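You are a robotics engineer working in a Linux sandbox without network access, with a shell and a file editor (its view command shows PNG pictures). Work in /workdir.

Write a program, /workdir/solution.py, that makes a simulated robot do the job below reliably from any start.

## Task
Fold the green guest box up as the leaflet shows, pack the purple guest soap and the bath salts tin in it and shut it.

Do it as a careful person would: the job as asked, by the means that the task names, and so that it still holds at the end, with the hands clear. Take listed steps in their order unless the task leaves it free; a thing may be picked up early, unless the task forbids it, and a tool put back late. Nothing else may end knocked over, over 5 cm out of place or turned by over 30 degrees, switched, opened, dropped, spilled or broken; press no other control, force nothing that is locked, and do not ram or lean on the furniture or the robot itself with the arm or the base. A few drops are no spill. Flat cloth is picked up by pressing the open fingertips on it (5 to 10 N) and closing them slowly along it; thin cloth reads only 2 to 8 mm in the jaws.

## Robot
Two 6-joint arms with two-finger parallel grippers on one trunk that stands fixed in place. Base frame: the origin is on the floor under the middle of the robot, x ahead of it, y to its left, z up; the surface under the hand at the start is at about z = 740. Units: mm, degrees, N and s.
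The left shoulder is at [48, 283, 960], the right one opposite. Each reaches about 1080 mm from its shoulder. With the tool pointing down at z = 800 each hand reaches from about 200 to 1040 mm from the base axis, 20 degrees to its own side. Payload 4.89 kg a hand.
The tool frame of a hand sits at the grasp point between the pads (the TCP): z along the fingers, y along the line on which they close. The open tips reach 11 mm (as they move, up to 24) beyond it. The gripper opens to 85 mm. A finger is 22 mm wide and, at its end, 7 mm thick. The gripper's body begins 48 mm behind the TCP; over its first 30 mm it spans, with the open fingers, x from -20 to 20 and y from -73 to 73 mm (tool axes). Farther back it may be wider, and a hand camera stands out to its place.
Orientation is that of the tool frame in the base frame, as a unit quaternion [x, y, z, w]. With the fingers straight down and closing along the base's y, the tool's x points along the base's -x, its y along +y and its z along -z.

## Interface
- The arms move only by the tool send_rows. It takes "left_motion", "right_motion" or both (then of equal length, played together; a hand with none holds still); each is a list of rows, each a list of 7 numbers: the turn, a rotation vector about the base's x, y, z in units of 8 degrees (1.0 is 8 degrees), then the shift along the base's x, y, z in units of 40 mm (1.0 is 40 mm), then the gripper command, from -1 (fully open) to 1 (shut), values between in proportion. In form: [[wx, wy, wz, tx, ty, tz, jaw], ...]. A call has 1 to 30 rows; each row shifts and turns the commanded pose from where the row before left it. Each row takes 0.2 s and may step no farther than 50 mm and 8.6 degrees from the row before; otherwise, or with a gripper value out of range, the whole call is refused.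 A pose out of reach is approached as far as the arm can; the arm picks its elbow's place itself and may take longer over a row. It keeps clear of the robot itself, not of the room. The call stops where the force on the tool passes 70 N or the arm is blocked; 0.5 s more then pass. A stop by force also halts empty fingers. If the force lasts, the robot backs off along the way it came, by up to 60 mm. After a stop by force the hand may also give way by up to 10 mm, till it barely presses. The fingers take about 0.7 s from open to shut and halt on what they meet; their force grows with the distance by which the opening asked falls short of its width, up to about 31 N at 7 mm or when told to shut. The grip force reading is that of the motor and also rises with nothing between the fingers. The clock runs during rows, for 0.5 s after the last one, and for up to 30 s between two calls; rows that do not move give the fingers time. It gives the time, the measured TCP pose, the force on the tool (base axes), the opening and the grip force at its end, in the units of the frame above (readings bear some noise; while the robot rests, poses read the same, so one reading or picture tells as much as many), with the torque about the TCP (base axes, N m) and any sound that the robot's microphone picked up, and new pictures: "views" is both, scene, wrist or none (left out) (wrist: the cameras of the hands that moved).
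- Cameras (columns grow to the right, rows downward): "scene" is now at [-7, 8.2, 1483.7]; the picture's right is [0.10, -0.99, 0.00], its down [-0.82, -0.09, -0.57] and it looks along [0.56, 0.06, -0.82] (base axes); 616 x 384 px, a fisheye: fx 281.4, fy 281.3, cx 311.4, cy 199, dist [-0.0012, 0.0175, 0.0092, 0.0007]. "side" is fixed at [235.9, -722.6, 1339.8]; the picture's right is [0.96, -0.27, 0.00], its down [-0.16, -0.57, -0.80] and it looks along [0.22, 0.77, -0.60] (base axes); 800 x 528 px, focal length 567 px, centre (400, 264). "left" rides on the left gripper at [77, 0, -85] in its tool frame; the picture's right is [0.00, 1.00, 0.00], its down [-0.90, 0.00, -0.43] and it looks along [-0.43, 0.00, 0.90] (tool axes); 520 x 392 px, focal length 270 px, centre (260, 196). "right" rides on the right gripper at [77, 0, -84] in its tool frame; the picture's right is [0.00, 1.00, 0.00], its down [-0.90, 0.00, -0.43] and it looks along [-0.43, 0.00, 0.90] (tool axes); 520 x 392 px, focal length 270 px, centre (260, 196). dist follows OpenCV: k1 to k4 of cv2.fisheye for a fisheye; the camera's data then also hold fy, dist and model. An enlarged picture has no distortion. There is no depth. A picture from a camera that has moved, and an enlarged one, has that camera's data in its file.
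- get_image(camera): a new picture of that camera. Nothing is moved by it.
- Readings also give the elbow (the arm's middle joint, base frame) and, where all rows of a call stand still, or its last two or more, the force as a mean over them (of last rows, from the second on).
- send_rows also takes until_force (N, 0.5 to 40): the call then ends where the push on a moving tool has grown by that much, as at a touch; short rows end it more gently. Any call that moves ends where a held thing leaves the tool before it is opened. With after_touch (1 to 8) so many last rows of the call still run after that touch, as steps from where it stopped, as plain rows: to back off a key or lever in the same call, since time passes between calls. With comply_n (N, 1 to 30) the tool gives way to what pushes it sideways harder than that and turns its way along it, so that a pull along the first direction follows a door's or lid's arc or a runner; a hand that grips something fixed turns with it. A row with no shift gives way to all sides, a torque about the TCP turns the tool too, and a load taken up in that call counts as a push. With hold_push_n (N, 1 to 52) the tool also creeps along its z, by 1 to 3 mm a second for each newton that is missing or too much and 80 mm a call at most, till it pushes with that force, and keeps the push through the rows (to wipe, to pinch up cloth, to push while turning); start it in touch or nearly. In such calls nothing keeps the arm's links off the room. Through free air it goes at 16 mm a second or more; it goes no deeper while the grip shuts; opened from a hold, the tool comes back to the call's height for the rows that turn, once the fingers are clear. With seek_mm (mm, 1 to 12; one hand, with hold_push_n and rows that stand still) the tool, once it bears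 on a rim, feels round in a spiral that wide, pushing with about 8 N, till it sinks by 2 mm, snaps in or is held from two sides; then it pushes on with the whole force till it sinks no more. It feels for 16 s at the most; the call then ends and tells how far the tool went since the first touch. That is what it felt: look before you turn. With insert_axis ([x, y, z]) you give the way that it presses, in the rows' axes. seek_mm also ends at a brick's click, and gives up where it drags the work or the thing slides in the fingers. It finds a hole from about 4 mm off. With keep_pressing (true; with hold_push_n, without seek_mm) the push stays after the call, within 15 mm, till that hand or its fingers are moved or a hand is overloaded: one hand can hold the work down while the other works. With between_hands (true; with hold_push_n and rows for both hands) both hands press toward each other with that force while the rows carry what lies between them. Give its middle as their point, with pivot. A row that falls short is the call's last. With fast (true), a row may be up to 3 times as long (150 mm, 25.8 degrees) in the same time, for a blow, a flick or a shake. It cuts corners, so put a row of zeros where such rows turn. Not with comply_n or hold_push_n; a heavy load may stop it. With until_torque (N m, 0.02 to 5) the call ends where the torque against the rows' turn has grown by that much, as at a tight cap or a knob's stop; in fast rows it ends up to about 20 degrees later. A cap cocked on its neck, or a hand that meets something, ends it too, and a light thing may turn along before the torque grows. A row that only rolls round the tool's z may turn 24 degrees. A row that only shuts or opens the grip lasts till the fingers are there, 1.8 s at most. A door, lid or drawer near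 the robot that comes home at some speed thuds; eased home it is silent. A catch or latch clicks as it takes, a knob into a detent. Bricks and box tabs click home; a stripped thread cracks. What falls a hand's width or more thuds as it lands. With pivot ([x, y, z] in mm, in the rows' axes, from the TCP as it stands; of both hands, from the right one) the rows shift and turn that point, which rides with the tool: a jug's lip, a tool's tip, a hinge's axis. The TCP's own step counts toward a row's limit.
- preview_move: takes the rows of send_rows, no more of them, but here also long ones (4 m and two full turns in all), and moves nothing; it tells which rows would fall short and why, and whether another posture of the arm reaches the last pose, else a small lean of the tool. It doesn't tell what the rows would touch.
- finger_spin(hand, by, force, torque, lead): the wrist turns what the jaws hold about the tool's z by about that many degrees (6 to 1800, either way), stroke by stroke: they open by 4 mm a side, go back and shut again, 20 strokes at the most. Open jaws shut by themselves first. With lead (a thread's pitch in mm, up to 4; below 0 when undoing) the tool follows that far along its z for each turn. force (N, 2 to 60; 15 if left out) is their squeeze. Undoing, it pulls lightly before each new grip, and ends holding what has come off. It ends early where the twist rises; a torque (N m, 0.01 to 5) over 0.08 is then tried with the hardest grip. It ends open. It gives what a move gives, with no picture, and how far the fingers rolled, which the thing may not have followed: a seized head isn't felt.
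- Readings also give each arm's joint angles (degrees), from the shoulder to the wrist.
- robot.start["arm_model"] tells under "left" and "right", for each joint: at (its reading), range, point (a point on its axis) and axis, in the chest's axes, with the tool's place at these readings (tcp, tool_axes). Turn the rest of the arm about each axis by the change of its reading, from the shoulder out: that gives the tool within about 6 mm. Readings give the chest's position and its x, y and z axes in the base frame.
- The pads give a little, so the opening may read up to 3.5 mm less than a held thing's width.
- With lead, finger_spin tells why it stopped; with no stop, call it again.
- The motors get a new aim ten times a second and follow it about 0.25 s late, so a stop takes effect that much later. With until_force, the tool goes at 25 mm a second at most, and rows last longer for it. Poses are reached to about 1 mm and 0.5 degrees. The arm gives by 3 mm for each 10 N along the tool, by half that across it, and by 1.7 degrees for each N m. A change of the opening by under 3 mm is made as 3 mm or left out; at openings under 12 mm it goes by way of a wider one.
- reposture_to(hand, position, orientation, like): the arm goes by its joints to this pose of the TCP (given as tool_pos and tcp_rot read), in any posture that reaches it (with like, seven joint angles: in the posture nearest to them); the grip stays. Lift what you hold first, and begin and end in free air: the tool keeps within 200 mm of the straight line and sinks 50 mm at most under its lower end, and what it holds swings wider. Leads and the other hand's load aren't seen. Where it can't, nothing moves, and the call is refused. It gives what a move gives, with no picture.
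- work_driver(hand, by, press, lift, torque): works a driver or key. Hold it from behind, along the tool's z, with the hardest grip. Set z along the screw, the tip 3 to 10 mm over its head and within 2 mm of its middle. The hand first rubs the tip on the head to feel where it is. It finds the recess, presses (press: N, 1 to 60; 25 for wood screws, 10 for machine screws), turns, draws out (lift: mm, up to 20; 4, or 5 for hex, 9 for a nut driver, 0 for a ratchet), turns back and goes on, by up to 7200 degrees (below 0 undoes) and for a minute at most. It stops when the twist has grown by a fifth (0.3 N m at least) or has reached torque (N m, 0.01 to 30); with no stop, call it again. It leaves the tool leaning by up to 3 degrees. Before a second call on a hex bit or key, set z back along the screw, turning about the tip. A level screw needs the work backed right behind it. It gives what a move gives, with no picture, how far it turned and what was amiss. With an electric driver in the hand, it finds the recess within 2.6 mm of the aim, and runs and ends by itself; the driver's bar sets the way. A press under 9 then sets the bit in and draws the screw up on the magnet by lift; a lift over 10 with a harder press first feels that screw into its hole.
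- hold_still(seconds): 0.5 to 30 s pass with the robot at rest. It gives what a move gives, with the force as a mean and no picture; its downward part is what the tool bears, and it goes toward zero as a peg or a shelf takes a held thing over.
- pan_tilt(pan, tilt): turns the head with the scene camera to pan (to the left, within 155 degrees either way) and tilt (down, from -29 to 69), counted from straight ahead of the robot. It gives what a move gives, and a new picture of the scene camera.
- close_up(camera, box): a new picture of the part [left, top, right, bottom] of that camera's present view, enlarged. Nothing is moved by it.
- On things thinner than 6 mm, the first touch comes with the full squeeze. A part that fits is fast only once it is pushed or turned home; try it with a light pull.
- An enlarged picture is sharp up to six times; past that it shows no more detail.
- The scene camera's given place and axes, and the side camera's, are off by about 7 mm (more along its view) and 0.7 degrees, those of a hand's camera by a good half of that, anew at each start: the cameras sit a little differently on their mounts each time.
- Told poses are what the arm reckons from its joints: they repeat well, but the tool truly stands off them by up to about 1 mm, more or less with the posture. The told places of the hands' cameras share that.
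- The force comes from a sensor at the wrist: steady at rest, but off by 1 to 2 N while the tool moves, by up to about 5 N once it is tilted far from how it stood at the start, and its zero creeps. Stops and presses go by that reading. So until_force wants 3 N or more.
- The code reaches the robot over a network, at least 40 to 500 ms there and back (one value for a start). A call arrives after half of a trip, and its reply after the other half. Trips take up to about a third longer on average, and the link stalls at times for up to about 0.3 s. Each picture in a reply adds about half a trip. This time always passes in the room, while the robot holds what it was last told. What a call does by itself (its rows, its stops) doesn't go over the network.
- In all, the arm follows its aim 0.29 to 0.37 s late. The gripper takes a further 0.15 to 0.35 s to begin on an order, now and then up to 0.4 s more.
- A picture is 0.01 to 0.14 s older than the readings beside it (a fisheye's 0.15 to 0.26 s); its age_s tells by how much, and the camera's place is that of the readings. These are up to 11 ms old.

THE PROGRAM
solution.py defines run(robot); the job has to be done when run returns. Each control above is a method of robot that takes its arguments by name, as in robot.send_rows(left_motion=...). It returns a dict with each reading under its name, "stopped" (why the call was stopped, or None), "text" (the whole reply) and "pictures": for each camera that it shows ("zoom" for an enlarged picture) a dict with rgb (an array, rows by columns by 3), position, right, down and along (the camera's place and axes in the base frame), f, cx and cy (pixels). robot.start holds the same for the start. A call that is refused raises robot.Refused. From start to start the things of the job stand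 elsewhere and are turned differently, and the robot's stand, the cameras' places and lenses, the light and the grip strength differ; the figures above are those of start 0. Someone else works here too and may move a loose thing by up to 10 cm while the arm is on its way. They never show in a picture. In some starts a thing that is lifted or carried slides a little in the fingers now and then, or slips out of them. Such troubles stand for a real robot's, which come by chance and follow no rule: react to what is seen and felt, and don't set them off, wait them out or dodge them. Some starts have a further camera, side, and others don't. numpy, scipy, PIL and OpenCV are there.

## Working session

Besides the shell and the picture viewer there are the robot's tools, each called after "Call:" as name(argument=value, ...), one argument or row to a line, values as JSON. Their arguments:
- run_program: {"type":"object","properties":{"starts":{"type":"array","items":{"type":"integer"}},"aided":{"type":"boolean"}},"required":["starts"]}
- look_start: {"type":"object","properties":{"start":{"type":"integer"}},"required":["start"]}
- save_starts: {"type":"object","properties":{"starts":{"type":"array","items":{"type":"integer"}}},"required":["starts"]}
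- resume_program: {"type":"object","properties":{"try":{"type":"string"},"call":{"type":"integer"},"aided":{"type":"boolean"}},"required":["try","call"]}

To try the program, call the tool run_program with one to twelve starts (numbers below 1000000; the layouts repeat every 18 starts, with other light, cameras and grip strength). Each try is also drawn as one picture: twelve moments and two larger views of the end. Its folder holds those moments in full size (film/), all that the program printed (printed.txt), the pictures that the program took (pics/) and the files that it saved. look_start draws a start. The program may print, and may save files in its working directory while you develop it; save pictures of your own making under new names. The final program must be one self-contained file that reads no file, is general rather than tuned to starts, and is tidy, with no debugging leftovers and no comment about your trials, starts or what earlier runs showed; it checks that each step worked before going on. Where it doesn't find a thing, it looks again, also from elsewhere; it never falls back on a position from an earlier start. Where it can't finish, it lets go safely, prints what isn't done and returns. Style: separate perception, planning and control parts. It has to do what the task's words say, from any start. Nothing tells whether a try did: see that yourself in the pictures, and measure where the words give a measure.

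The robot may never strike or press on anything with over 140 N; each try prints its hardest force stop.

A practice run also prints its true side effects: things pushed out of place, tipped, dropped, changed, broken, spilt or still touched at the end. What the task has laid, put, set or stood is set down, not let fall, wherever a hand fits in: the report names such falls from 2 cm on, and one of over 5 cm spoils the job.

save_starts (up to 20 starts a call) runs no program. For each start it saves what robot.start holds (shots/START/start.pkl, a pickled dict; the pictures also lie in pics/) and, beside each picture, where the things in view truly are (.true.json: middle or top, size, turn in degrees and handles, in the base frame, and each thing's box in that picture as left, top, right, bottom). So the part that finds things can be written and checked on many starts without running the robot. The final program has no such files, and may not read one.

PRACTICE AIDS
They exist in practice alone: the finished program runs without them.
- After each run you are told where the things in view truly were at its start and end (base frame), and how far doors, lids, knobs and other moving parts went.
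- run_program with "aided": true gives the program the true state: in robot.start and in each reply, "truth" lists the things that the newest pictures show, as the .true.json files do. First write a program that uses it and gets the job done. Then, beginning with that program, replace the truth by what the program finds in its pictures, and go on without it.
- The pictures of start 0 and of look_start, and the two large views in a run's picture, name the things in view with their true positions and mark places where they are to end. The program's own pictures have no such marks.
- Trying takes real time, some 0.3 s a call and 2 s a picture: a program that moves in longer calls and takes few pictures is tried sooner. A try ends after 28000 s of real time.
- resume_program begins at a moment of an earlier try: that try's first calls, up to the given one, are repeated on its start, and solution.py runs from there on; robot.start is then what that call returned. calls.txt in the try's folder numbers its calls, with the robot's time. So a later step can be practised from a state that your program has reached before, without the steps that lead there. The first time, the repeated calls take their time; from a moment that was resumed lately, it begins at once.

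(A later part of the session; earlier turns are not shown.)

Call:
run_program(
  starts=[0,2,4,6,9,13],
  aided=true,
)

```text
start 0: the program ran to its end; ended at 288 s after 127 calls; force stops 0; side effects: none; picture: runs/028_start0/film.png
truly, at the start (base frame, mm): green guest box middle [439.0, -79.0, 741.0], turned 179.0 degrees; purple guest soap middle [494.0, 216.0, 754.0], turned 87.0 degrees; green guest box inside top [439.0, -81.0, 742.0], turned 179.0 degrees; bath salts tin middle [398.0, 226.0, 754.0], turned 76.0 degrees; green guest box left back ear middle [545.0, -170.0, 741.0], turned to 0.0 degrees (shut 90.0, open 0.0); red soap tray middle [446.0, 221.0, 745.0], turned 84.0 degrees; guest box leaflet middle [719.0, -43.0, 873.0], turned -77.0 degrees; green guest box left side middle [547.0, -82.0, 741.0], turned to -0.0 degrees (shut 90.0, open 0.0); green guest box back wall middle [437.0, -169.0, 741.0], turned to -0.0 degrees (shut 90.0, open 0.0); green guest box left lid wing middle [533.0, -260.0, 741.0], turned to 0.0 degrees (shut 90.0, open 0.0); green guest box lid middle [435.0, -254.0, 741.0], turned to -0.0 degrees (shut 90.0, open 0.0); green guest box left front ear middle [549.0, 7.0, 741.0], turned to -0.0 degrees (shut 90.0, open 0.0); green guest box inner wall middle [443.0, 68.0, 741.0], turned to -0.0 degrees (shut 90.0, open 0.0); green guest box front wall middle [442.0, 10.0, 741.0], turned to -0.0 degrees (shut 90.0, open 0.0); green guest box lid flap middle [433.0, -335.0, 741.0], turned to -0.0 degrees (shut 90.0, open 0.0); green guest box right back ear middle [330.0, -165.0, 741.0], turned to 0.0 degrees (shut 90.0, open 0.0)
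truly, at the end (base frame, mm): green guest box middle [438.0, -87.0, 741.0], turned -178.0 degrees; purple guest soap middle [494.0, 216.0, 754.0], turned 87.0 degrees; green guest box inside top [438.0, -88.0, 742.0], turned -178.0 degrees; bath salts tin middle [398.0, 226.0, 754.0], turned 76.0 degrees; red soap tray middle [446.0, 221.0, 745.0], turned 84.0 degrees; green guest box lid flap middle [445.0, -343.0, 741.0], turned to 0.0 degrees (shut 90.0, open 0.0); green guest box inner wall middle [434.0, 40.0, 775.0], turned to 66.6 degrees (shut 90.0, open 0.0); green guest box lid middle [442.0, -262.0, 741.0], turned to -0.0 degrees (shut 90.0, open 0.0); green guest box right lid wing middle [345.0, -267.0, 741.0], turned to 0.0 degrees (shut 90.0, open 0.0); green guest box left lid wing middle [540.0, -262.0, 741.0], turned to 0.0 degrees (shut 90.0, open 0.0); green guest box wall top middle [435.0, 31.0, 749.0], turned to 0.2 degrees (shut 90.0, open 0.0); green guest box front wall middle [435.0, 2.0, 745.0], turned to 8.2 degrees (shut 90.0, open 0.0); green guest box right front ear middle [373.0, -16.0, 774.0], turned to 65.1 degrees (shut 90.0, open 0.0); green guest box left front ear middle [496.0, -22.0, 775.0], turned to 83.7 degrees (shut 90.0, open 0.0)
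truly, parts that move: green guest box left back ear turns from 90 (shut) to 0 (open) degrees: 0 at the start, -0.2 to 85.8 on the way, 80.2 at the end; green guest box left side turns from 90 (shut) to 0 (open) degrees: -0 at the start, -0 to 91.6 on the way, 74.2 at the end; green guest box back wall turns from 90 (shut) to 0 (open) degrees: -0 at the start, -0 to 0.4 on the way, 0 at the end; green guest box left lid wing turns from 90 (shut) to 0 (open) degrees: 0 at the start, 0 to 0 on the way, 0 at the end; green guest box lid turns from 90 (shut) to 0 (open) degrees: -0 at the start, -0 to -0 on the way, -0 at the end; green guest box left front ear turns from 90 (shut) to 0 (open) degrees: -0 at the start, -0.1 to 85.7 on the way, 83.7 at the end; green guest box inner wall turns from 90 (shut) to 0 (open) degrees: -0 at the start, -0 to 67 on the way, 66.6 at the end; green guest box front wall turns from 90 (shut) to 0 (open) degrees: -0 at the start, -0 to 13.9 on the way, 8.2 at the end
Gave up locking the front wall: the tabs did not click into their slots. Not done: locking the front wall, folding the near wing up, folding the far wing up, folding the flap up, making room for the lid, packing the soap, packing the tin, shutting the lid.

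start 2: the program ran to its end; ended at 432 s after 228 calls; force stops 0; side effects: none; picture: runs/028_start2/film.png
truly, at the start (base frame, mm): green guest box middle [343.0, -29.0, 741.0], turned 174.0 degrees; purple guest soap middle [310.0, 232.0, 754.0], turned -38.0 degrees; green guest box inside top [343.0, -30.0, 742.0], turned 174.0 degrees; bath salts tin middle [372.0, 305.0, 754.0], turned -49.0 degrees; guest box leaflet middle [655.0, -159.0, 873.0], turned -90.0 degrees; green guest box left back ear middle [441.0, -128.0, 741.0], turned to 0.0 degrees (shut 90.0, open 0.0); green guest box left side middle [451.0, -40.0, 741.0], turned to -0.0 degrees (shut 90.0, open 0.0); green guest box left lid wing middle [422.0, -216.0, 741.0], turned to 0.0 degrees (shut 90.0, open 0.0); green guest box left front ear middle [460.0, 49.0, 741.0], turned to -0.0 degrees (shut 90.0, open 0.0); green guest box back wall middle [334.0, -117.0, 741.0], turned to -0.0 degrees (shut 90.0, open 0.0); green guest box lid middle [325.0, -202.0, 741.0], turned to -0.0 degrees (shut 90.0, open 0.0); green guest box front wall middle [353.0, 60.0, 741.0], turned to -0.0 degrees (shut 90.0, open 0.0); green guest box wall top middle [356.0, 89.0, 741.0], turned to -0.0 degrees (shut 90.0, open 0.0); green guest box lid flap middle [317.0, -283.0, 741.0], turned to -0.0 degrees (shut 90.0, open 0.0); green guest box inner wall middle [359.0, 118.0, 741.0], turned to -0.0 degrees (shut 90.0, open 0.0); red soap tray middle [341.0, 269.0, 745.0], turned -41.0 degrees
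truly, at the end (base frame, mm): green guest box middle [369.0, -15.0, 741.0], turned 178.0 degrees; purple guest soap middle [310.0, 232.0, 754.0], turned -38.0 degrees; green guest box inside top [369.0, -16.0, 742.0], turned 178.0 degrees; bath salts tin middle [372.0, 305.0, 754.0], turned -49.0 degrees; red soap tray middle [341.0, 269.0, 745.0], turned -41.0 degrees; green guest box wall top middle [371.0, 45.0, 795.0], turned to 87.1 degrees (shut 90.0, open 0.0); green guest box left front ear middle [422.0, 43.0, 767.0], turned to 89.6 degrees (shut 90.0, open 0.0); green guest box front wall middle [371.0, 47.0, 768.0], turned to 89.5 degrees (shut 90.0, open 0.0); green guest box inner wall middle [371.0, 42.0, 769.0], turned to 92.1 degrees (shut 90.0, open 0.0); green guest box right front ear middle [320.0, 47.0, 767.0], turned to 89.6 degrees (shut 90.0, open 0.0); green guest box left side middle [449.0, -18.0, 768.0], turned to 91.3 degrees (shut 90.0, open 0.0)
truly, parts that move: green guest box left back ear turns from 90 (shut) to 0 (open) degrees: 0 at the start, -0.3 to 86.6 on the way, 81.2 at the end; green guest box left side turns from 90 (shut) to 0 (open) degrees: -0 at the start, -0 to 91.5 on the way, 91.3 at the end; green guest box left lid wing turns from 90 (shut) to 0 (open) degrees: 0 at the start, 0 to 0.4 on the way, 0.4 at the end; green guest box left front ear turns from 90 (shut) to 0 (open) degrees: -0 at the start, -0.3 to 90.1 on the way, 89.6 at the end; green guest box back wall turns from 90 (shut) to 0 (open) degrees: -0 at the start, -0 to 0.2 on the way, -0 at the end; green guest box lid turns from 90 (shut) to 0 (open) degrees: -0 at the start, -0 to 0.1 on the way, 0 at the end; green guest box front wall turns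 from 90 (shut) to 0 (open) degrees: -0 at the start, -0 to 90.5 on the way, 89.5 at the end; green guest box wall top turns from 90 (shut) to 0 (open) degrees: -0 at the start, -0 to 88.7 on the way, 87.1 at the end
Gave up folding the near wing up: the edge of the near wing could not be lifted. Not done: folding the near wing up, folding the far wing up, folding the flap up, making room for the lid, packing the soap, packing the tin, shutting the lid.

start 4: the program ran to its end; ended at 171 s after 86 calls; force stops 0; side effects: none; picture: runs/028_start4/film.png
truly, at the start (base frame, mm): green guest box middle [408.0, -194.0, 741.0], turned 153.0 degrees; purple guest soap middle [421.0, 201.0, 754.0], turned 149.0 degrees; green guest box inside top [407.0, -196.0, 742.0], turned 153.0 degrees; bath salts tin middle [368.0, 121.0, 754.0], turned 138.0 degrees; guest box leaflet middle [719.0, -134.0, 873.0], turned -72.0 degrees; green guest box left back ear middle [463.0, -322.0, 741.0], turned to 0.0 degrees (shut 90.0, open 0.0); green guest box left side middle [504.0, -244.0, 741.0], turned to -0.0 degrees (shut 90.0, open 0.0); green guest box left lid wing middle [414.0, -397.0, 741.0], turned to 0.0 degrees (shut 90.0, open 0.0); green guest box left front ear middle [544.0, -164.0, 741.0], turned to -0.0 degrees (shut 90.0, open 0.0); red soap tray middle [394.0, 161.0, 745.0], turned 146.0 degrees; green guest box back wall middle [367.0, -274.0, 741.0], turned to -0.0 degrees (shut 90.0, open 0.0); green guest box lid middle [328.0, -350.0, 741.0], turned to -0.0 degrees (shut 90.0, open 0.0); green guest box front wall middle [448.0, -115.0, 741.0], turned to -0.0 degrees (shut 90.0, open 0.0); green guest box inner wall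 middle [475.0, -63.0, 741.0], turned to -0.0 degrees (shut 90.0, open 0.0); green guest box wall top middle [461.0, -89.0, 741.0], turned to -0.0 degrees (shut 90.0, open 0.0)
truly, at the end (base frame, mm): green guest box middle [438.0, -215.0, 741.0], turned 166.0 degrees; purple guest soap middle [421.0, 201.0, 754.0], turned 149.0 degrees; green guest box inside top [438.0, -216.0, 742.0], turned 166.0 degrees; bath salts tin middle [368.0, 121.0, 754.0], turned 138.0 degrees; red soap tray middle [394.0, 161.0, 745.0], turned 146.0 degrees; green guest box lid flap middle [374.0, -463.0, 741.0], turned to 0.0 degrees (shut 90.0, open 0.0); green guest box left lid wing middle [488.0, -412.0, 741.0], turned to 0.0 degrees (shut 90.0, open 0.0); green guest box lid middle [394.0, -384.0, 741.0], turned to -0.0 degrees (shut 90.0, open 0.0)
truly, parts that move: green guest box left back ear turns from 90 (shut) to 0 (open) degrees: 0 at the start, 0 to 0 on the way, -0 at the end; green guest box left side turns from 90 (shut) to 0 (open) degrees: -0 at the start, -0 to 73.4 on the way, 73.2 at the end; green guest box left lid wing turns from 90 (shut) to 0 (open) degrees: 0 at the start, 0 to 0 on the way, 0 at the end; green guest box left front ear turns from 90 (shut) to 0 (open) degrees: -0 at the start, -0 to -0 on the way, -0 at the end; green guest box back wall turns from 90 (shut) to 0 (open) degrees: -0 at the start, -0 to -0 on the way, 0 at the end; green guest box lid turns from 90 (shut) to 0 (open) degrees: -0 at the start, -0 to -0 on the way, -0 at the end; green guest box front wall turns from 90 (shut) to 0 (open) degrees: -0 at the start, -0 to 0.1 on the way, 0 at the end; green guest box inner wall turns from 90 (shut) to 0 (open) degrees: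 -0 at the start, -0 to -0 on the way, -0 at the end
Gave up folding the near back ear in: the near back ear does not stand. Not done: folding the near back ear in, folding the far back ear in, folding the near front ear in, folding the far front ear in, lifting the inner wall, locking the front wall, folding the near wing up, folding the far wing up, folding the flap up, making room for the lid, packing the soap, packing the tin, shutting the lid.

start 6: the program ran to its end; ended at 572 s after 316 calls; force stops 0; side effects: none; picture: runs/028_start6/film.png
truly, at the start (base frame, mm): green guest box middle [362.0, -219.0, 741.0], turned -161.0 degrees; purple guest soap middle [310.0, 84.0, 754.0], turned -90.0 degrees; green guest box inside top [363.0, -220.0, 742.0], turned -161.0 degrees; bath salts tin middle [405.0, 80.0, 754.0], turned -101.0 degrees; green guest box lid middle [419.0, -384.0, 741.0], turned to -0.0 degrees (shut 90.0, open 0.0); green guest box lid flap middle [446.0, -461.0, 741.0], turned to -0.0 degrees (shut 90.0, open 0.0); green guest box left lid wing middle [513.0, -355.0, 741.0], turned to 0.0 degrees (shut 90.0, open 0.0); green guest box back wall middle [391.0, -303.0, 741.0], turned to -0.0 degrees (shut 90.0, open 0.0); green guest box right lid wing middle [328.0, -419.0, 741.0], turned to 0.0 degrees (shut 90.0, open 0.0); green guest box left back ear middle [493.0, -268.0, 741.0], turned to 0.0 degrees (shut 90.0, open 0.0); green guest box right back ear middle [289.0, -338.0, 741.0], turned to 0.0 degrees (shut 90.0, open 0.0); guest box leaflet middle [677.0, -287.0, 873.0], turned -105.0 degrees; red soap tray middle [357.0, 82.0, 745.0], turned -93.0 degrees; green guest box left side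 middle [464.0, -184.0, 741.0], turned to -0.0 degrees (shut 90.0, open 0.0); green guest box left front ear middle [435.0, -100.0, 741.0], turned to -0.0 degrees (shut 90.0, open 0.0); green guest box right side middle [260.0, -255.0, 741.0], turned to -0.0 degrees (shut 90.0, open 0.0)
truly, at the end (base frame, mm): green guest box middle [444.0, -81.0, 741.0], turned 168.0 degrees; purple guest soap middle [310.0, 84.0, 754.0], turned -90.0 degrees; green guest box inside top [443.0, -82.0, 742.0], turned 168.0 degrees; bath salts tin middle [405.0, 80.0, 754.0], turned -101.0 degrees; red soap tray middle [357.0, 82.0, 745.0], turned -93.0 degrees; green guest box wall top middle [456.0, -22.0, 795.0], turned to 86.1 degrees (shut 90.0, open 0.0); green guest box right front ear middle [406.0, -12.0, 767.0], turned to 89.6 degrees (shut 90.0, open 0.0); green guest box front wall middle [456.0, -20.0, 768.0], turned to 89.5 degrees (shut 90.0, open 0.0); green guest box inner wall middle [455.0, -25.0, 769.0], turned to 93.1 degrees (shut 90.0, open 0.0)
truly, parts that move: green guest box lid turns from 90 (shut) to 0 (open) degrees: -0 at the start, -0.1 to -0 on the way, 0 at the end; green guest box lid flap turns from 90 (shut) to 0 (open) degrees: -0 at the start, -0 to -0 on the way, 0 at the end; green guest box left lid wing turns from 90 (shut) to 0 (open) degrees: 0 at the start, 0 to 0.2 on the way, 0.2 at the end; green guest box back wall turns from 90 (shut) to 0 (open) degrees: -0 at the start, -0 to 0.1 on the way, -0 at the end; green guest box right lid wing turns from 90 (shut) to 0 (open) degrees: 0 at the start, 0 to 0 on the way, 0 at the end; green guest box left back ear turns from 90 (shut) to 0 (open) degrees: 0 at the start, -0.3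 to 162.3 on the way, 83.4 at the end; green guest box right back ear turns from 90 (shut) to 0 (open) degrees: 0 at the start, -0.2 to 85.5 on the way, 80.8 at the end; green guest box left side turns from 90 (shut) to 0 (open) degrees: -0 at the start, -0 to 93.6 on the way, 91.3 at the end
Gave up folding the near wing up: the edge of the near wing could not be lifted. Not done: folding the near wing up, folding the far wing up, folding the flap up, making room for the lid, packing the soap, packing the tin, shutting the lid.

start 9: the program ran to its end; ended at 333 s after 153 calls; force stops 0; side effects: none; picture: runs/028_start9/film.png
truly, at the start (base frame, mm): green guest box middle [401.0, -24.0, 741.0], turned -172.0 degrees; purple guest soap middle [381.0, 232.0, 754.0], turned 99.0 degrees; green guest box inside top [401.0, -26.0, 742.0], turned -172.0 degrees; bath salts tin middle [286.0, 223.0, 754.0], turned 88.0 degrees; guest box leaflet middle [678.0, 3.0, 873.0], turned -89.0 degrees; green guest box left back ear middle [520.0, -97.0, 741.0], turned to 0.0 degrees (shut 90.0, open 0.0); green guest box left side middle [508.0, -9.0, 741.0], turned to -0.0 degrees (shut 90.0, open 0.0); green guest box left lid wing middle [523.0, -187.0, 741.0], turned to 0.0 degrees (shut 90.0, open 0.0); green guest box back wall middle [413.0, -113.0, 741.0], turned to -0.0 degrees (shut 90.0, open 0.0); green guest box left front ear middle [495.0, 79.0, 741.0], turned to -0.0 degrees (shut 90.0, open 0.0); red soap tray middle [334.0, 228.0, 745.0], turned 96.0 degrees; green guest box lid middle [425.0, -197.0, 741.0], turned to -0.0 degrees (shut 90.0, open 0.0); green guest box front wall middle [388.0, 64.0, 741.0], turned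 to -0.0 degrees (shut 90.0, open 0.0); green guest box lid flap middle [437.0, -278.0, 741.0], turned to -0.0 degrees (shut 90.0, open 0.0); green guest box wall top middle [384.0, 93.0, 741.0], turned to -0.0 degrees (shut 90.0, open 0.0); green guest box right back ear middle [307.0, -127.0, 741.0], turned to 0.0 degrees (shut 90.0, open 0.0)
truly, at the end (base frame, mm): green guest box middle [403.0, -38.0, 741.0], turned -171.0 degrees; purple guest soap middle [381.0, 232.0, 754.0], turned 99.0 degrees; green guest box inside top [403.0, -39.0, 742.0], turned -171.0 degrees; bath salts tin middle [286.0, 223.0, 754.0], turned 88.0 degrees; red soap tray middle [334.0, 228.0, 745.0], turned 96.0 degrees; green guest box inner wall middle [384.0, 88.0, 774.0], turned to 67.3 degrees (shut 90.0, open 0.0); green guest box lid flap middle [442.0, -291.0, 741.0], turned to 0.0 degrees (shut 90.0, open 0.0); green guest box wall top middle [385.0, 79.0, 748.0], turned to 0.3 degrees (shut 90.0, open 0.0); green guest box left front ear middle [453.0, 34.0, 775.0], turned to 83.1 degrees (shut 90.0, open 0.0); green guest box front wall middle [389.0, 50.0, 744.0], turned to 7.3 degrees (shut 90.0, open 0.0); green guest box right front ear middle [334.0, 15.0, 775.0], turned to 83.8 degrees (shut 90.0, open 0.0); green guest box right lid wing middle [334.0, -229.0, 741.0], turned to 0.0 degrees (shut 90.0, open 0.0); green guest box lid middle [430.0, -211.0, 741.0], turned to -0.0 degrees (shut 90.0, open 0.0); green guest box left side middle [490.0, -24.0, 767.0], turned to 74.4 degrees (shut 90.0, open 0.0); green guest box left lid wing middle [527.0, -199.0, 741.0], turned to 0.0 degrees (shut 90.0, open 0.0)
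truly, parts that move: green guest box left back ear turns from 90 (shut) to 0 (open) degrees: 0 at the start, -0.1 to 83.8 on the way, 80.8 at the end; green guest box left side turns from 90 (shut) to 0 (open) degrees: -0 at the start, -0 to 91.6 on the way, 74.4 at the end; green guest box left lid wing turns from 90 (shut) to 0 (open) degrees: 0 at the start, 0 to 0 on the way, 0 at the end; green guest box back wall turns from 90 (shut) to 0 (open) degrees: -0 at the start, -0 to 1.9 on the way, 0 at the end; green guest box left front ear turns from 90 (shut) to 0 (open) degrees: -0 at the start, -0.1 to 85.7 on the way, 83.1 at the end; green guest box lid turns from 90 (shut) to 0 (open) degrees: -0 at the start, -0 to -0 on the way, -0 at the end; green guest box front wall turns from 90 (shut) to 0 (open) degrees: -0 at the start, -0 to 12.3 on the way, 7.3 at the end; green guest box lid flap turns from 90 (shut) to 0 (open) degrees: -0 at the start, -0 to -0 on the way, 0 at the end
Gave up locking the front wall: the tabs did not click into their slots. Not done: locking the front wall, folding the near wing up, folding the far wing up, folding the flap up, making room for the lid, packing the soap, packing the tin, shutting the lid.

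start 13: the program ran to its end; ended at 275 s after 143 calls; force stops 0; side effects: none; picture: runs/028_start13/film.png
truly, at the start (base frame, mm): green guest box middle [401.0, -231.0, 741.0], turned 173.0 degrees; purple guest soap middle [523.0, 93.0, 754.0], turned 128.0 degrees; green guest box inside top [401.0, -232.0, 742.0], turned 173.0 degrees; bath salts tin middle [443.0, 39.0, 754.0], turned 117.0 degrees; guest box leaflet middle [726.0, -344.0, 873.0], turned -100.0 degrees; green guest box left back ear middle [498.0, -332.0, 741.0], turned to 0.0 degrees (shut 90.0, open 0.0); green guest box left side middle [509.0, -244.0, 741.0], turned to -0.0 degrees (shut 90.0, open 0.0); green guest box left lid wing middle [477.0, -419.0, 741.0], turned to 0.0 degrees (shut 90.0, open 0.0); red soap tray middle [483.0, 66.0, 745.0], turned 124.0 degrees; green guest box left front ear middle [519.0, -155.0, 741.0], turned to -0.0 degrees (shut 90.0, open 0.0); green guest box back wall middle [391.0, -319.0, 741.0], turned to -0.0 degrees (shut 90.0, open 0.0); green guest box lid middle [380.0, -404.0, 741.0], turned to -0.0 degrees (shut 90.0, open 0.0); green guest box lid flap middle [370.0, -485.0, 741.0], turned to -0.0 degrees (shut 90.0, open 0.0); green guest box front wall middle [412.0, -142.0, 741.0], turned to -0.0 degrees (shut 90.0, open 0.0)
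truly, at the end (base frame, mm): green guest box middle [389.0, -222.0, 741.0], turned -179.0 degrees; purple guest soap middle [523.0, 93.0, 754.0], turned 128.0 degrees; green guest box inside top [389.0, -223.0, 742.0], turned -179.0 degrees; bath salts tin middle [443.0, 39.0, 754.0], turned 117.0 degrees; green guest box lid flap middle [392.0, -478.0, 741.0], turned to 0.0 degrees (shut 90.0, open 0.0); green guest box lid middle [391.0, -397.0, 741.0], turned to -0.0 degrees (shut 90.0, open 0.0); green guest box right lid wing middle [294.0, -401.0, 741.0], turned to 0.0 degrees (shut 90.0, open 0.0); green guest box left lid wing middle [489.0, -398.0, 741.0], turned to 0.0 degrees (shut 90.0, open 0.0); red soap tray middle [483.0, 66.0, 745.0], turned 124.0 degrees; green guest box right back ear middle [301.0, -312.0, 767.0], turned to -0.2 degrees (shut 90.0, open 0.0); green guest box back wall middle [390.0, -311.0, 741.0], turned to 0.0 degrees (shut 90.0, open 0.0); green guest box left back ear middle [479.0, -309.0, 766.0], turned to -0.3 degrees (shut 90.0, open 0.0)
truly, parts that move: green guest box left back ear turns from 90 (shut) to 0 (open) degrees: 0 at the start, -0.3 to 0 on the way, -0.3 at the end; green guest box left side turns from 90 (shut) to 0 (open) degrees: -0 at the start, -0 to 73 on the way, 72.6 at the end; green guest box left lid wing turns from 90 (shut) to 0 (open) degrees: 0 at the start, 0 to 0 on the way, 0 at the end; green guest box left front ear turns from 90 (shut) to 0 (open) degrees: -0 at the start, -0.3 to -0 on the way, -0.3 at the end; green guest box back wall turns from 90 (shut) to 0 (open) degrees: -0 at the start, -0 to -0 on the way, 0 at the end; green guest box lid turns from 90 (shut) to 0 (open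) degrees: -0 at the start, -0 to -0 on the way, -0 at the end; green guest box lid flap turns from 90 (shut) to 0 (open) degrees: -0 at the start, -0 to -0 on the way, 0 at the end; green guest box front wall turns from 90 (shut) to 0 (open) degrees: -0 at the start, -0 to -0 on the way, 0 at the end
Gave up folding the near back ear in: the near back ear does not stand. Not done: folding the near back ear in, folding the far back ear in, folding the near front ear in, folding the far front ear in, lifting the inner wall, locking the front wall, folding the near wing up, folding the far wing up, folding the flap up, making room for the lid, packing the soap, packing the tin, shutting the lid.
```

```bash
cd /workdir && for s in 0; do echo "== $s"; cut -c1-190 runs/028_start$s/log.txt | head -120; done
```

```text
== 0
#0 == survey  t0
  #1 park t2 L(10.2 419.4 250.4) e(0.1 -0.5 0.4) F(0 0 0) w0.0
  #2 park t4 R(9.1 -459.5 249.9) e(-0.9 0.4 -0.1) F(0 0 0) w0.0
  #4 calibrate t9 R(9.8 4.8 200.0) e(-0.2 -0.1 0.0) F(-0 -0 -0) w0.0
  #6 calibrate t11 R(10.1 -135.7 169.9) e(0.1 -0.7 -0.1) F(0 1 0) w0.0
  #8 calibrate t14 R(0.3 -60.2 190.1) e(0.2 -0.1 0.1) F(0 -1 -1) w0.0
#9 CAL right mount [0.82, 2.52, -4.8, 0.14, 0.06, -0.21] frame (438.9 -80.5 -1.5) err(-0.3 -1.3 -0.2)
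  #10 park t17 R(3.3 -460.3 251.1) e(-0.2 -0.7 1.1) F(0 1 -0) w0.0
  #11 calibrate t20 L(9.6 -95.0 199.4) e(-0.4 -0.1 -0.6) F(-0 1 1) w0.0
  #13 calibrate t22 L(10.3 45.2 169.9) e(0.2 0.3 -0.1) F(-0 -0 1) w0.0
  #15 calibrate t25 L(0.2 -20.3 189.2) e(0.1 -0.4 -0.8) F(-0 1 0) w0.0
#16 CAL left mount [0.5, 3.4, 3.55, -0.45, -0.53, 0.34] frame (438.9 -79.8 -1.4) err(-0.3 -0.6 0)
#16 == fold_edge near side t0
  #17 hold_for t27 L(52.2 28.5 99.6) e(0.2 -1.0 -0.3) F(0 0 2) w32.0
#18 LOC err(0 0.0 0.1) truemoved(0.3 0.6 0)  0.1s
  #19 press t29 L(52.3 28.8 18.8) e(0.2 -0.7 -0.2) F(0 1 2) w32.0
  #20 press t30 L(52.7 28.6 7.2) e(0.7 -0.7 10.0) F(-4 2 28) w33.6
  #21 fold_edge t34 R(-152.3 25.2 100.5) e(1.3 -0.9 0) F(-0 0 -0) w24.0
#22 LOC err(-0.3 0.4 0.1) truemoved(0.7 -0.5 0)  0.1s
  #23 feel_table t36 R(-153.2 25.3 5.1) e(0.3 -0.7 -0.4) F(0 -0 0) w24.0
  #24 feel_table t38 R(-152.9 25.1 0.4) e(0.6 -0.9 2.0) F(-0 -0 6) w24.0
  #25 lift_edge t40 R(-146.4 25.2 1.4) e(-0.7 -0.9 0.3) F(-4 1 0) w24.0
  #26 lift_edge t40 R(-146.1 25.1 1.4) e(-1.9 -1.0 0.3) F(-7 1 1) w24.0
  #27 lift_edge t43 R(-136.7 25.4 27.8) e(-1.8 -0.7 -0.2) F(-5 -0 0) w24.0
  #28 fold_edge t49 R(-151.1 25.1 101.0) e(0.7 -1.0 0.2) F(1 0 -0) w24.0
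#29 LOC err(-1.7 -0.5 0.2) truemoved(1.4 -0.6 0.2) NS=73 0.1s
#29 RANGE near side (np.int64(57), np.int64(120)) true 73.4
#29 == fold_edge far side t0
  #30 lift_off t50 L(52.4 30.0 24.4) e(0.2 -0.6 -0.9) F(1 1 0) w36.0
  #31 press t52 L(-14.8 29.1 18.0) e(0.1 -0.3 -1.0) F(1 1 1) w32.0
  #32 press t54 L(-14.0 28.9 7.0) e(1.0 -0.4 9.8) F(-4 3 29) w33.6
  #33 fold_edge t56 R(153.8 -30.7 100.7) e(0.4 -0.6 0.2) F(-0 -0 0) w24.0
#34 LOC err(-0.4 -0.4 -0.2) truemoved(1.7 0.7 -0.1) NS=73 0.1s
  #35 feel_table t57 R(153.9 -31.2 6.1) e(0.5 -1.1 0.6) F(-0 0 0) w24.0
  #36 feel_table t59 R(154.4 -31.0 0.6) e(1.0 -1.0 3.2) F(-0 -0 7) w24.0
  #37 lift_edge t60 R(147.6 -31.0 1.1) e(1.9 -0.9 0.8) F(5 0 -0) w24.0
  #38 lift_edge t61 R(147.4 -31.0 1.1) e(2.7 -0.9 0.8) F(7 -0 -1) w24.0
  #39 lift_edge t64 R(138.0 -32.1 29.0) e(2.6 -2.1 1.8) F(8 -1 2) w24.4
  #40 fold_edge t70 R(152.3 -31.2 100.4) e(0 -1.2 0.4) F(-0 0 -1) w24.0
#41 LOC err(0.5 -0.2 -0.6) truemoved(0.4 0.3 0.2) FS=73 NS=73 0.1s
#41 RANGE far side (np.int64(75), np.int64(75)) true 73.2
#41 == fold_ear near back ear t0
  #42 fold_ear t73 R(-122.5 -111.2 99.3) e(-0.2 -0.7 -0.7) F(0 0 -0) w16.8
#43 LOC FAIL truemoved(-0.5 0.2 0.5) FS=73 NS=73 0.2s
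   used truth
  #44 fold_ear t79 R(-76.8 -61.5 100.3) e(-0.1 -0.5 0.3) F(0 0 -0) w68.8
#45 LOC err(-1.3 -0.7 0.1) truemoved(0.0 0.0 0.0) FS=73 NBE=83 NS=70 0.1s
#45 RANGE near back ear (np.int64(24), np.int64(120)) true 83.0
#45 == fold_ear far back ear t0
  #46 fold_ear t81 R(123.2 -111.2 99.4) e(0.8 -0.7 -0.6) F(-0 0 -1) w16.8
#47 LOC FAIL truemoved(1.3 0.6 -0.1) FS=73 NBE=83 NS=70 0.2s
   used truth
  #48 fold_ear t88 R(77.3 -61.6 99.5) e(0.7 -0.6 -0.6) F(0 0 -1) w69.2
#49 LOC err(-0.5 -1.0 -0.4) truemoved(-0.1 -0.1 -0.4) FBE=86 FS=70 NBE=83 NS=70 0.1s
#49 RANGE far back ear (np.int64(24), np.int64(120)) true 85.7
#49 == fold_ear near front ear t0
  #50 lift_off t90 L(-16.9 29.5 99.4) e(-0.2 -0.3 -0.5) F(1 0 1) w34.4
  #51 park t93 L(-24.0 419.8 248.9) e(-0.4 -0.4 -1.1) F(-0 0 0) w0.0
  #52 hold_for t95 R(1.0 -3.2 99.6) e(1.0 -0.7 -0.4) F(2 2 -1) w24.4
#53 LOC FAIL truemoved(0.5 1.0 0.4) FBE=86 FS=70 NBE=83 NS=70 0.2s
   used truth
  #54 press t96 R(0.9 -2.8 19.0) e(0.9 -0.3 0) F(1 1 -0) w24.4
  #55 press t99 R(1.5 -2.9 6.3) e(1.5 -0.5 9.1) F(-1 3 28) w26.4
  #56 fold_ear t102 L(-123.6 110.7 99.2) e(-1.2 0.1 -0.8) F(0 1 0) w16.8
#57 LOC err(-0.2 1.8 0.4) truemoved(0.2 -0.2 0.0) FBE=86 FS=70 NBE=83 NS=70 0.1s
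  #58 fold_ear t108 L(-77.4 61.7 99.3) e(-0.8 0.8 -0.7) F(0 1 0) w68.8
#59 LOC FAIL truemoved(1.0 -2.6 -0.4) FBE=86 FS=70 NBE=83 NFE=83 NS=71 0.2s
   used truth
#59 RANGE near front ear (np.int64(24), np.int64(120)) true 83.2
#59 == fold_ear far front ear t0
  #60 fold_ear t110 L(121.7 111.0 99.0) e(-0.6 0.4 -1.0) F(0 0 1) w17.6
#61 LOC err(-0.3 3.6 -0.5) truemoved(0 0.0 0) FBE=86 FS=70 NBE=83 NFE=83 NS=71 0.1s
   used truth
  #62 fold_ear t117 L(76.3 61.5 99.4) e(-0.3 0.5 -0.7) F(0 0 0) w69.2
#63 LOC FAIL truemoved(-0.1 0.2 0.2) FBE=86 FFE=84 FS=70 NBE=83 NFE=83 NS=71 0.2s
   used truth
#63 RANGE far front ear (np.int64(27), np.int64(120)) true 83.8
#63 == fold_edge inner wall t0
  #64 fold_edge t119 L(-0.8 191.0 99.4) e(-0.9 0.7 -1.1) F(0 0 1) w24.4
#65 LOC FAIL truemoved(0.0 -0.1 0.0) FBE=86 FFE=84 FS=70 NBE=83 NFE=83 NS=71 0.1s
   used truth
  #66 feel_table t120 L(-0.7 191.2 4.8) e(-0.8 0.7 -0.7) F(1 0 1) w24.4
  #67 feel_table t122 L(0.1 191.0 0.4) e(-0.1 0.5 1.7) F(-0 1 8) w24.4
  #68 lift_edge t124 L(-0.5 185.2 1.1) e(-0.6 2.5 -0.4) F(-0 10 4) w24.0
  #69 lift_edge t126 L(-1.0 177.0 26.8) e(-0.9 3.4 0) F(-2 10 4) w24.8
  #70 fold_edge t130 L(0.2 190.5 100.5) e(0.1 0.3 -0.7) F(-0 0 0) w24.4
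#71 LOC FAIL truemoved(0.3 -0.1 -0.1) FBE=86 FFE=84 FS=70 IW=26 NBE=83 NFE=83 NS=71 0.1s
   used truth
#71 RANGE inner wall (np.int64(27), np.int64(30)) true 25.7
#71 == roll_front_wall  t0
  #72 roll_front_wall t134 L(-0.6 186.5 18.8) e(-0.6 0.6 -1.2) F(0 1 1) w0.0
  #73 roll_front_wall t137 L(-0.5 180.7 4.2) e(-0.5 0.8 -1.3) F(0 1 1) w0.0
  #74 lift_off t139 R(-0.4 -2.5 99.0) e(0.8 -0.8 -0.9) F(1 2 -1) w27.2
  #75 roll_front_wall t141 R(0.5 -62.6 110.4) e(0.5 -0.7 -0.3) F(1 1 -0) w85.0
#76 LOC err(-1.1 -1.3 -0.3) truemoved(0.8 -2.0 0.0) FBE=86 FFE=84 FS=70 FW=12 IW=26 NBE=83 NFE=83 NS=71 0.1s
  #77 draw_sides t142 R(1.2 -62.0 68.3) e(1.2 0 -0.4) F(0 1 -0) w85.0
  #78 draw_sides t162 R(1.3 -62.4 40.1) e(1.3 -0.4 0.5) F(0 0 4) w50.8
#78 !! Trouble the fingers missed the back ears 
  #79 let_go t164 L(-0.9 184.1 198.2) e(-0.5 0.9 -1.8) F(0 1 0) w14.0
  #80 let_go t166 L(-25.1 423.9 248.4) e(-1.2 0.4 -1.6) F(0 -0 1) w0.0
  #81 let_go t169 R(1.2 -62.6 200.0) e(1.2 -0.2 0.0) F(-0 0 -1) w62.8
  #82 let_go t172 R(1.6 -456.0 249.4) e(0.1 -0.2 -0.6) F(-1 0 0) w0.0
#82 == roll_front_wall  t172
  #83 hold_for t174 R(0.2 -3.0 99.8) e(0.2 -0.4 -0.1) F(0 1 -1) w24.0
#84 LOC FAIL truemoved(1.3 0.9 -0.1) FBE=84 FFE=83 FS=74 FW=9 IW=27 NBE=81 NFE=83 NS=74 0.2s
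   used truth
  #85 press t176 R(0.5 -2.5 19.1) e(0.5 0.0 0.2) F(1 1 -1) w24.0
  #86 press t178 R(0.8 -2.7 7.0) e(0.8 -0.3 9.9) F(-2 1 28) w24.8
  #87 roll_front_wall t180 L(-0.9 186.8 18.6) e(-1.0 0.9 -1.4) F(0 0 0) w0.0
  #88 roll_front_wall t184 L(-0.7 181.2 4.4) e(-0.7 1.4 -1.1) F(0 1 1) w0.0
  #89 lift_off t186 R(0.2 -3.1 99.8) e(0.2 -0.4 -0.1) F(1 1 -0) w28.0
  #90 roll_front_wall t187 R(0.9 -62.0 110.9) e(0.9 0.0 0.2) F(-0 0 -1) w85.0
#91 LOC err(-1.1 -1.0 -0.3) truemoved(1.1 -3.5 -0.2) FBE=84 FFE=83 FS=74 FW=14 IW=25 NBE=81 NFE=83 NS=74 0.0s
  #92 draw_sides t189 R(0.4 -62.1 69.0) e(0.4 -0.1 0.3) F(-0 1 0) w85.0
  #93 draw_sides t202 R(2.2 -62.2 45.3) e(2.2 -0.2 5.8) F(-0 0 15) w50.0
  #94 roll_front_wall t207 L(-0.3 58.7 21.4) e(-0.2 1.8 -1.9) F(1 0 0) w12.0
  #95 seat_tabs t210 L(-27.2 60.9 23.7) e(-0.6 2.0 4.2) F(-4 5 19) w8.8
  #96 seat_tabs t212 L(-27.0 62.6 23.1) e(-0.4 2.4 3.6) F(-3 7 18) w4.4
  #97 seat_tabs t213 L(-26.9 62.5 22.7) e(-0.4 2.3 8.4) F(-6 7 32) w4.0
  #98 seat_tabs t214 L(-26.6 62.2 22.3) e(-0.3 2.1 12.1) F(-9 8 45) w4.0
```

```bash
cd /workdir && for s in 4 13; do echo "== $s"; grep -v "LOC\|used truth\|park\|calibrate\|press\|feel_\|lift_" runs/028_start$s/log.txt | cut -c1-260 | head -42; done
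```

```text
== 4
#0 == survey  t0
#9 CAL right mount [-5.68, -2.17, -6.45, -0.16, -0.36, -0.01] frame (408.1 -195.9 -27.2) err(0.6 -1.4 -0.2)
#16 CAL left mount [5.91, -7.2, -1.66, -0.52, 0.15, 0.08] frame (405.2 -194.4 -27.1) err(-2.3 0.1 -0.1)
#16 == fold_edge near side t0
  #17 make_room t33 L(0.0 1.2 99.7) e(0.1 1.2 -0.5) F(1 -0 0) w76.5
#18 DRAG left (39.0 -1.2 36.0)
  #21 drag t40 L(34.6 16.2 1.1) e(-0.5 -0.4 4.0) F(-4 1 11) w77.7
  #24 make_room t46 L(0.0 0.3 98.7) e(0.1 0.3 -1.3) F(0 1 -0) w75.9
#25 DRAG left (15.1 -8.0 28.1)
  #28 drag t53 L(17.3 -2.2 1.3) e(0.5 0.4 4.4) F(-3 2 10) w77.1
  #31 hold_for t57 L(53.0 29.5 100.0) e(1.0 -0.1 0.1) F(1 1 0) w32.4
  #35 fold_edge t65 R(-153.1 26.1 100.0) e(0.3 0.0 -0.5) F(1 -0 -0) w24.0
  #41 fold_edge t80 R(-153.7 25.7 99.5) e(-0.4 -0.5 -1.7) F(0 -0 -0) w24.0
#42 RANGE near side (np.int64(51), np.int64(120)) true 73.3
#42 == fold_edge far side t0
  #46 fold_edge t88 R(153.9 -30.2 99.2) e(0.4 -0.2 -1.3) F(0 -1 -0) w24.0
  #53 fold_edge t103 R(151.5 -29.9 100.4) e(-0.3 0.0 -1.5) F(0 -0 1) w24.0
#54 RANGE far side (np.int64(75), np.int64(75)) true 73.4
#54 == fold_ear near back ear t0
  #55 fold_ear t107 R(-122.8 -110.2 98.9) e(-0.4 0.5 -1.1) F(0 -0 0) w16.8
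  #57 fold_ear t109 R(-123.2 -109.8 32.5) e(-46.7 -48.7 -60.0) F(1 -0 0) w16.8
#58 RANGE near back ear (np.int64(0), np.int64(120)) true -0.2
#58 !! Trouble the near back ear does not stand 
  #59 let_go t112 R(-123.6 -109.8 140.4) e(-47.1 -48.8 -60.0) F(-0 -1 0) w83.7
  #60 let_go t114 R(29.2 -364.5 190.2) e(-45.6 -50.1 -59.8) F(0 -0 0) w0.0
  #61 let_go t117 L(-14.1 32.0 199.3) e(0.6 0.5 -0.6) F(1 1 0) w45.6
  #62 let_go t121 L(-151.1 535.6 248.9) e(1.5 -0.1 -1.1) F(0 -0 -0) w0.0
#62 == fold_ear near back ear t121
  #63 hold_for t125 L(-13.3 30.7 100.2) e(1.7 1.3 0.2) F(1 1 0) w32.1
  #67 fold_ear t131 R(-103.9 -227.8 88.9) e(18.5 -117.1 -11.1) F(0 -0 0) w16.8
  #69 fold_ear t133 R(-103.7 -227.8 88.9) e(-27.2 -166.7 -3.6) F(1 -0 0) w16.8
#70 RANGE near back ear (np.int64(0), np.int64(120)) true 0.0
#70 !! Trouble the near back ear does not stand 
  #71 let_go t136 R(-103.6 -227.3 197.1) e(-27.1 -166.4 -3.0) F(1 -1 -0) w83.1
  #72 let_go t138 R(47.2 -481.7 246.7) e(-27.3 -166.3 -3.3) F(0 -0 0) w0.0
  #73 let_go t142 L(-13.0 31.8 200.0) e(2.0 1.4 -0.1) F(1 1 0) w47.1
  #74 let_go t146 L(-149.5 535.3 249.2) e(1.3 0.1 -0.8) F(1 -0 -0) w0.0
#74 == fold_ear near back ear t146
  #75 hold_for t150 L(-13.6 30.4 100.5) e(1.4 0.9 0.5) F(1 1 1) w32.1
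  #79 fold_ear t156 R(-112.2 -315.2 124.5) e(10.2 -204.6 24.5) F(1 -0 1) w16.8
  #81 fold_ear t158 R(-112.7 -315.3 101.4) e(-36.0 -254.4 8.9) F(1 -0 0) w16.8
#82 RANGE near back ear (np.int64(0), np.int64(120)) true 0.0
== 13
#0 == survey  t0
#9 CAL right mount [-1.63, 0.1, -4.15, -0.26, -0.12, 0.09] frame (401.9 -232.9 -6.9) err(0.6 -2.1 0.1)
#16 CAL left mount [-2.37, 2.03, -1.61, 0.02, -0.45, -0.02] frame (399.9 -231.5 -6.9) err(-1.4 -0.7 0.0)
#16 == fold_edge near side t0
  #17 hold_for t31 L(51.1 28.6 100.6) e(-0.9 -0.8 0.6) F(-1 -1 1) w32.1
  #21 fold_edge t38 R(-152.8 26.7 100.6) e(0.6 0.9 0.1) F(-0 -0 1) w24.0
  #27 fold_edge t52 R(-153.0 27.0 100.0) e(0.4 1.0 -0.6) F(-0 -0 0) w24.0
#28 RANGE near side (np.int64(51), np.int64(120)) true 73.3
#28 == fold_edge far side t0
  #32 fold_edge t60 R(154.4 -28.9 100.3) e(1.0 1.1 -0.2) F(-0 -0 -0) w24.0
  #39 fold_edge t76 R(152.5 -29.2 101.0) e(1.1 0.8 0.0) F(-1 0 -0) w24.0
#40 RANGE far side (np.int64(75), np.int64(75)) true 73.0
#40 == fold_ear near back ear t0
  #43 make_room t84 L(-0.1 -1.4 100.3) e(-0.1 -1.3 0.2) F(-1 0 0) w76.4
#44 DRAG left (-5.4 20.3 30.6)
  #48 drag t92 L(-6.6 17.6 1.3) e(1.0 -1.8 4.3) F(2 -3 10) w77.5
  #51 make_room t98 L(0.1 0.4 100.0) e(0.1 0.4 -0.1) F(-1 0 -0) w76.4
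#52 DRAG left (-9.4 -3.7 31.8)
  #55 drag t105 L(-7.3 -5.7 1.6) e(1.6 -1.2 4.6) F(3 -0 9) w77.5
  #58 make_room t111 L(0.3 0 99.9) e(0.3 0.0 -0.2) F(0 -0 0) w76.4
#59 DRAG left (-2.3 -9.7 28.8)
  #62 drag t119 L(-0.5 -10.4 1.8) e(1.3 -0.7 4.8) F(3 1 9) w77.5
  #65 hold_for t123 L(-14.9 29.1 100.2) e(0 -0.2 0.2) F(-0 -1 0) w31.6
  #69 fold_ear t131 R(-123.4 -111.0 100.4) e(-1.1 -0.3 0.4) F(-0 -0 -0) w16.7
  #71 fold_ear t132 R(-123.1 -110.2 86.1) e(-46.5 -49.3 -6.4) F(-0 -0 0) w16.7
#72 RANGE near back ear (np.int64(0), np.int64(120)) true -0.2
#72 !! Trouble the near back ear does not stand 
  #73 let_go t135 R(-124.0 -110.1 194.1) e(-47.4 -49.1 -5.9) F(-0 0 -1) w82.9
  #74 let_go t138 R(-2.5 -364.7 243.7) e(-47.4 -49.4 -6.3) F(0 -0 0) w0.0
  #75 let_go t142 L(-15.6 30.6 198.9) e(-0.7 0.1 -1.1) F(-1 -0 0) w45.9
  #76 let_go t145 L(27.7 563.5 248.8) e(-0.9 -0.8 -1.2) F(0 -0 0) w0.0
#76 == fold_ear near back ear t145
  #77 make_room t150 L(-1.1 -0.5 98.6) e(-1.1 -0.6 -1.3) F(0 1 0) w75.6
#78 DRAG left (1.4 -8.6 27.9)
  #81 drag t158 L(2.5 -10.2 1.2) e(0.8 -1.6 4.3) F(2 -0 10) w77.2
  #84 make_room t163 L(-0.5 -1.1 98.6) e(-0.6 -1.1 -1.4) F(-0 -0 0) w75.9
#85 DRAG left (2.9 10.6 27.3)
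  #88 drag t170 L(2.4 9.4 1.4) e(-0.5 -1.1 4.4) F(-3 1 13) w77.5
  #91 make_room t176 L(-0.5 -0.3 99.0) e(-0.5 -0.2 -1.2) F(-0 1 0) w76.7
#92 DRAG left (2.4 10.9 27.2)
  #96 drag t186 L(2.5 9.5 1.9) e(0.1 -1.2 4.9) F(-2 -1 12) w77.5
  #99 hold_for t190 L(-15.9 29.1 99.4) e(-0.8 -0.4 -0.6) F(-0 -0 1) w32.1
```

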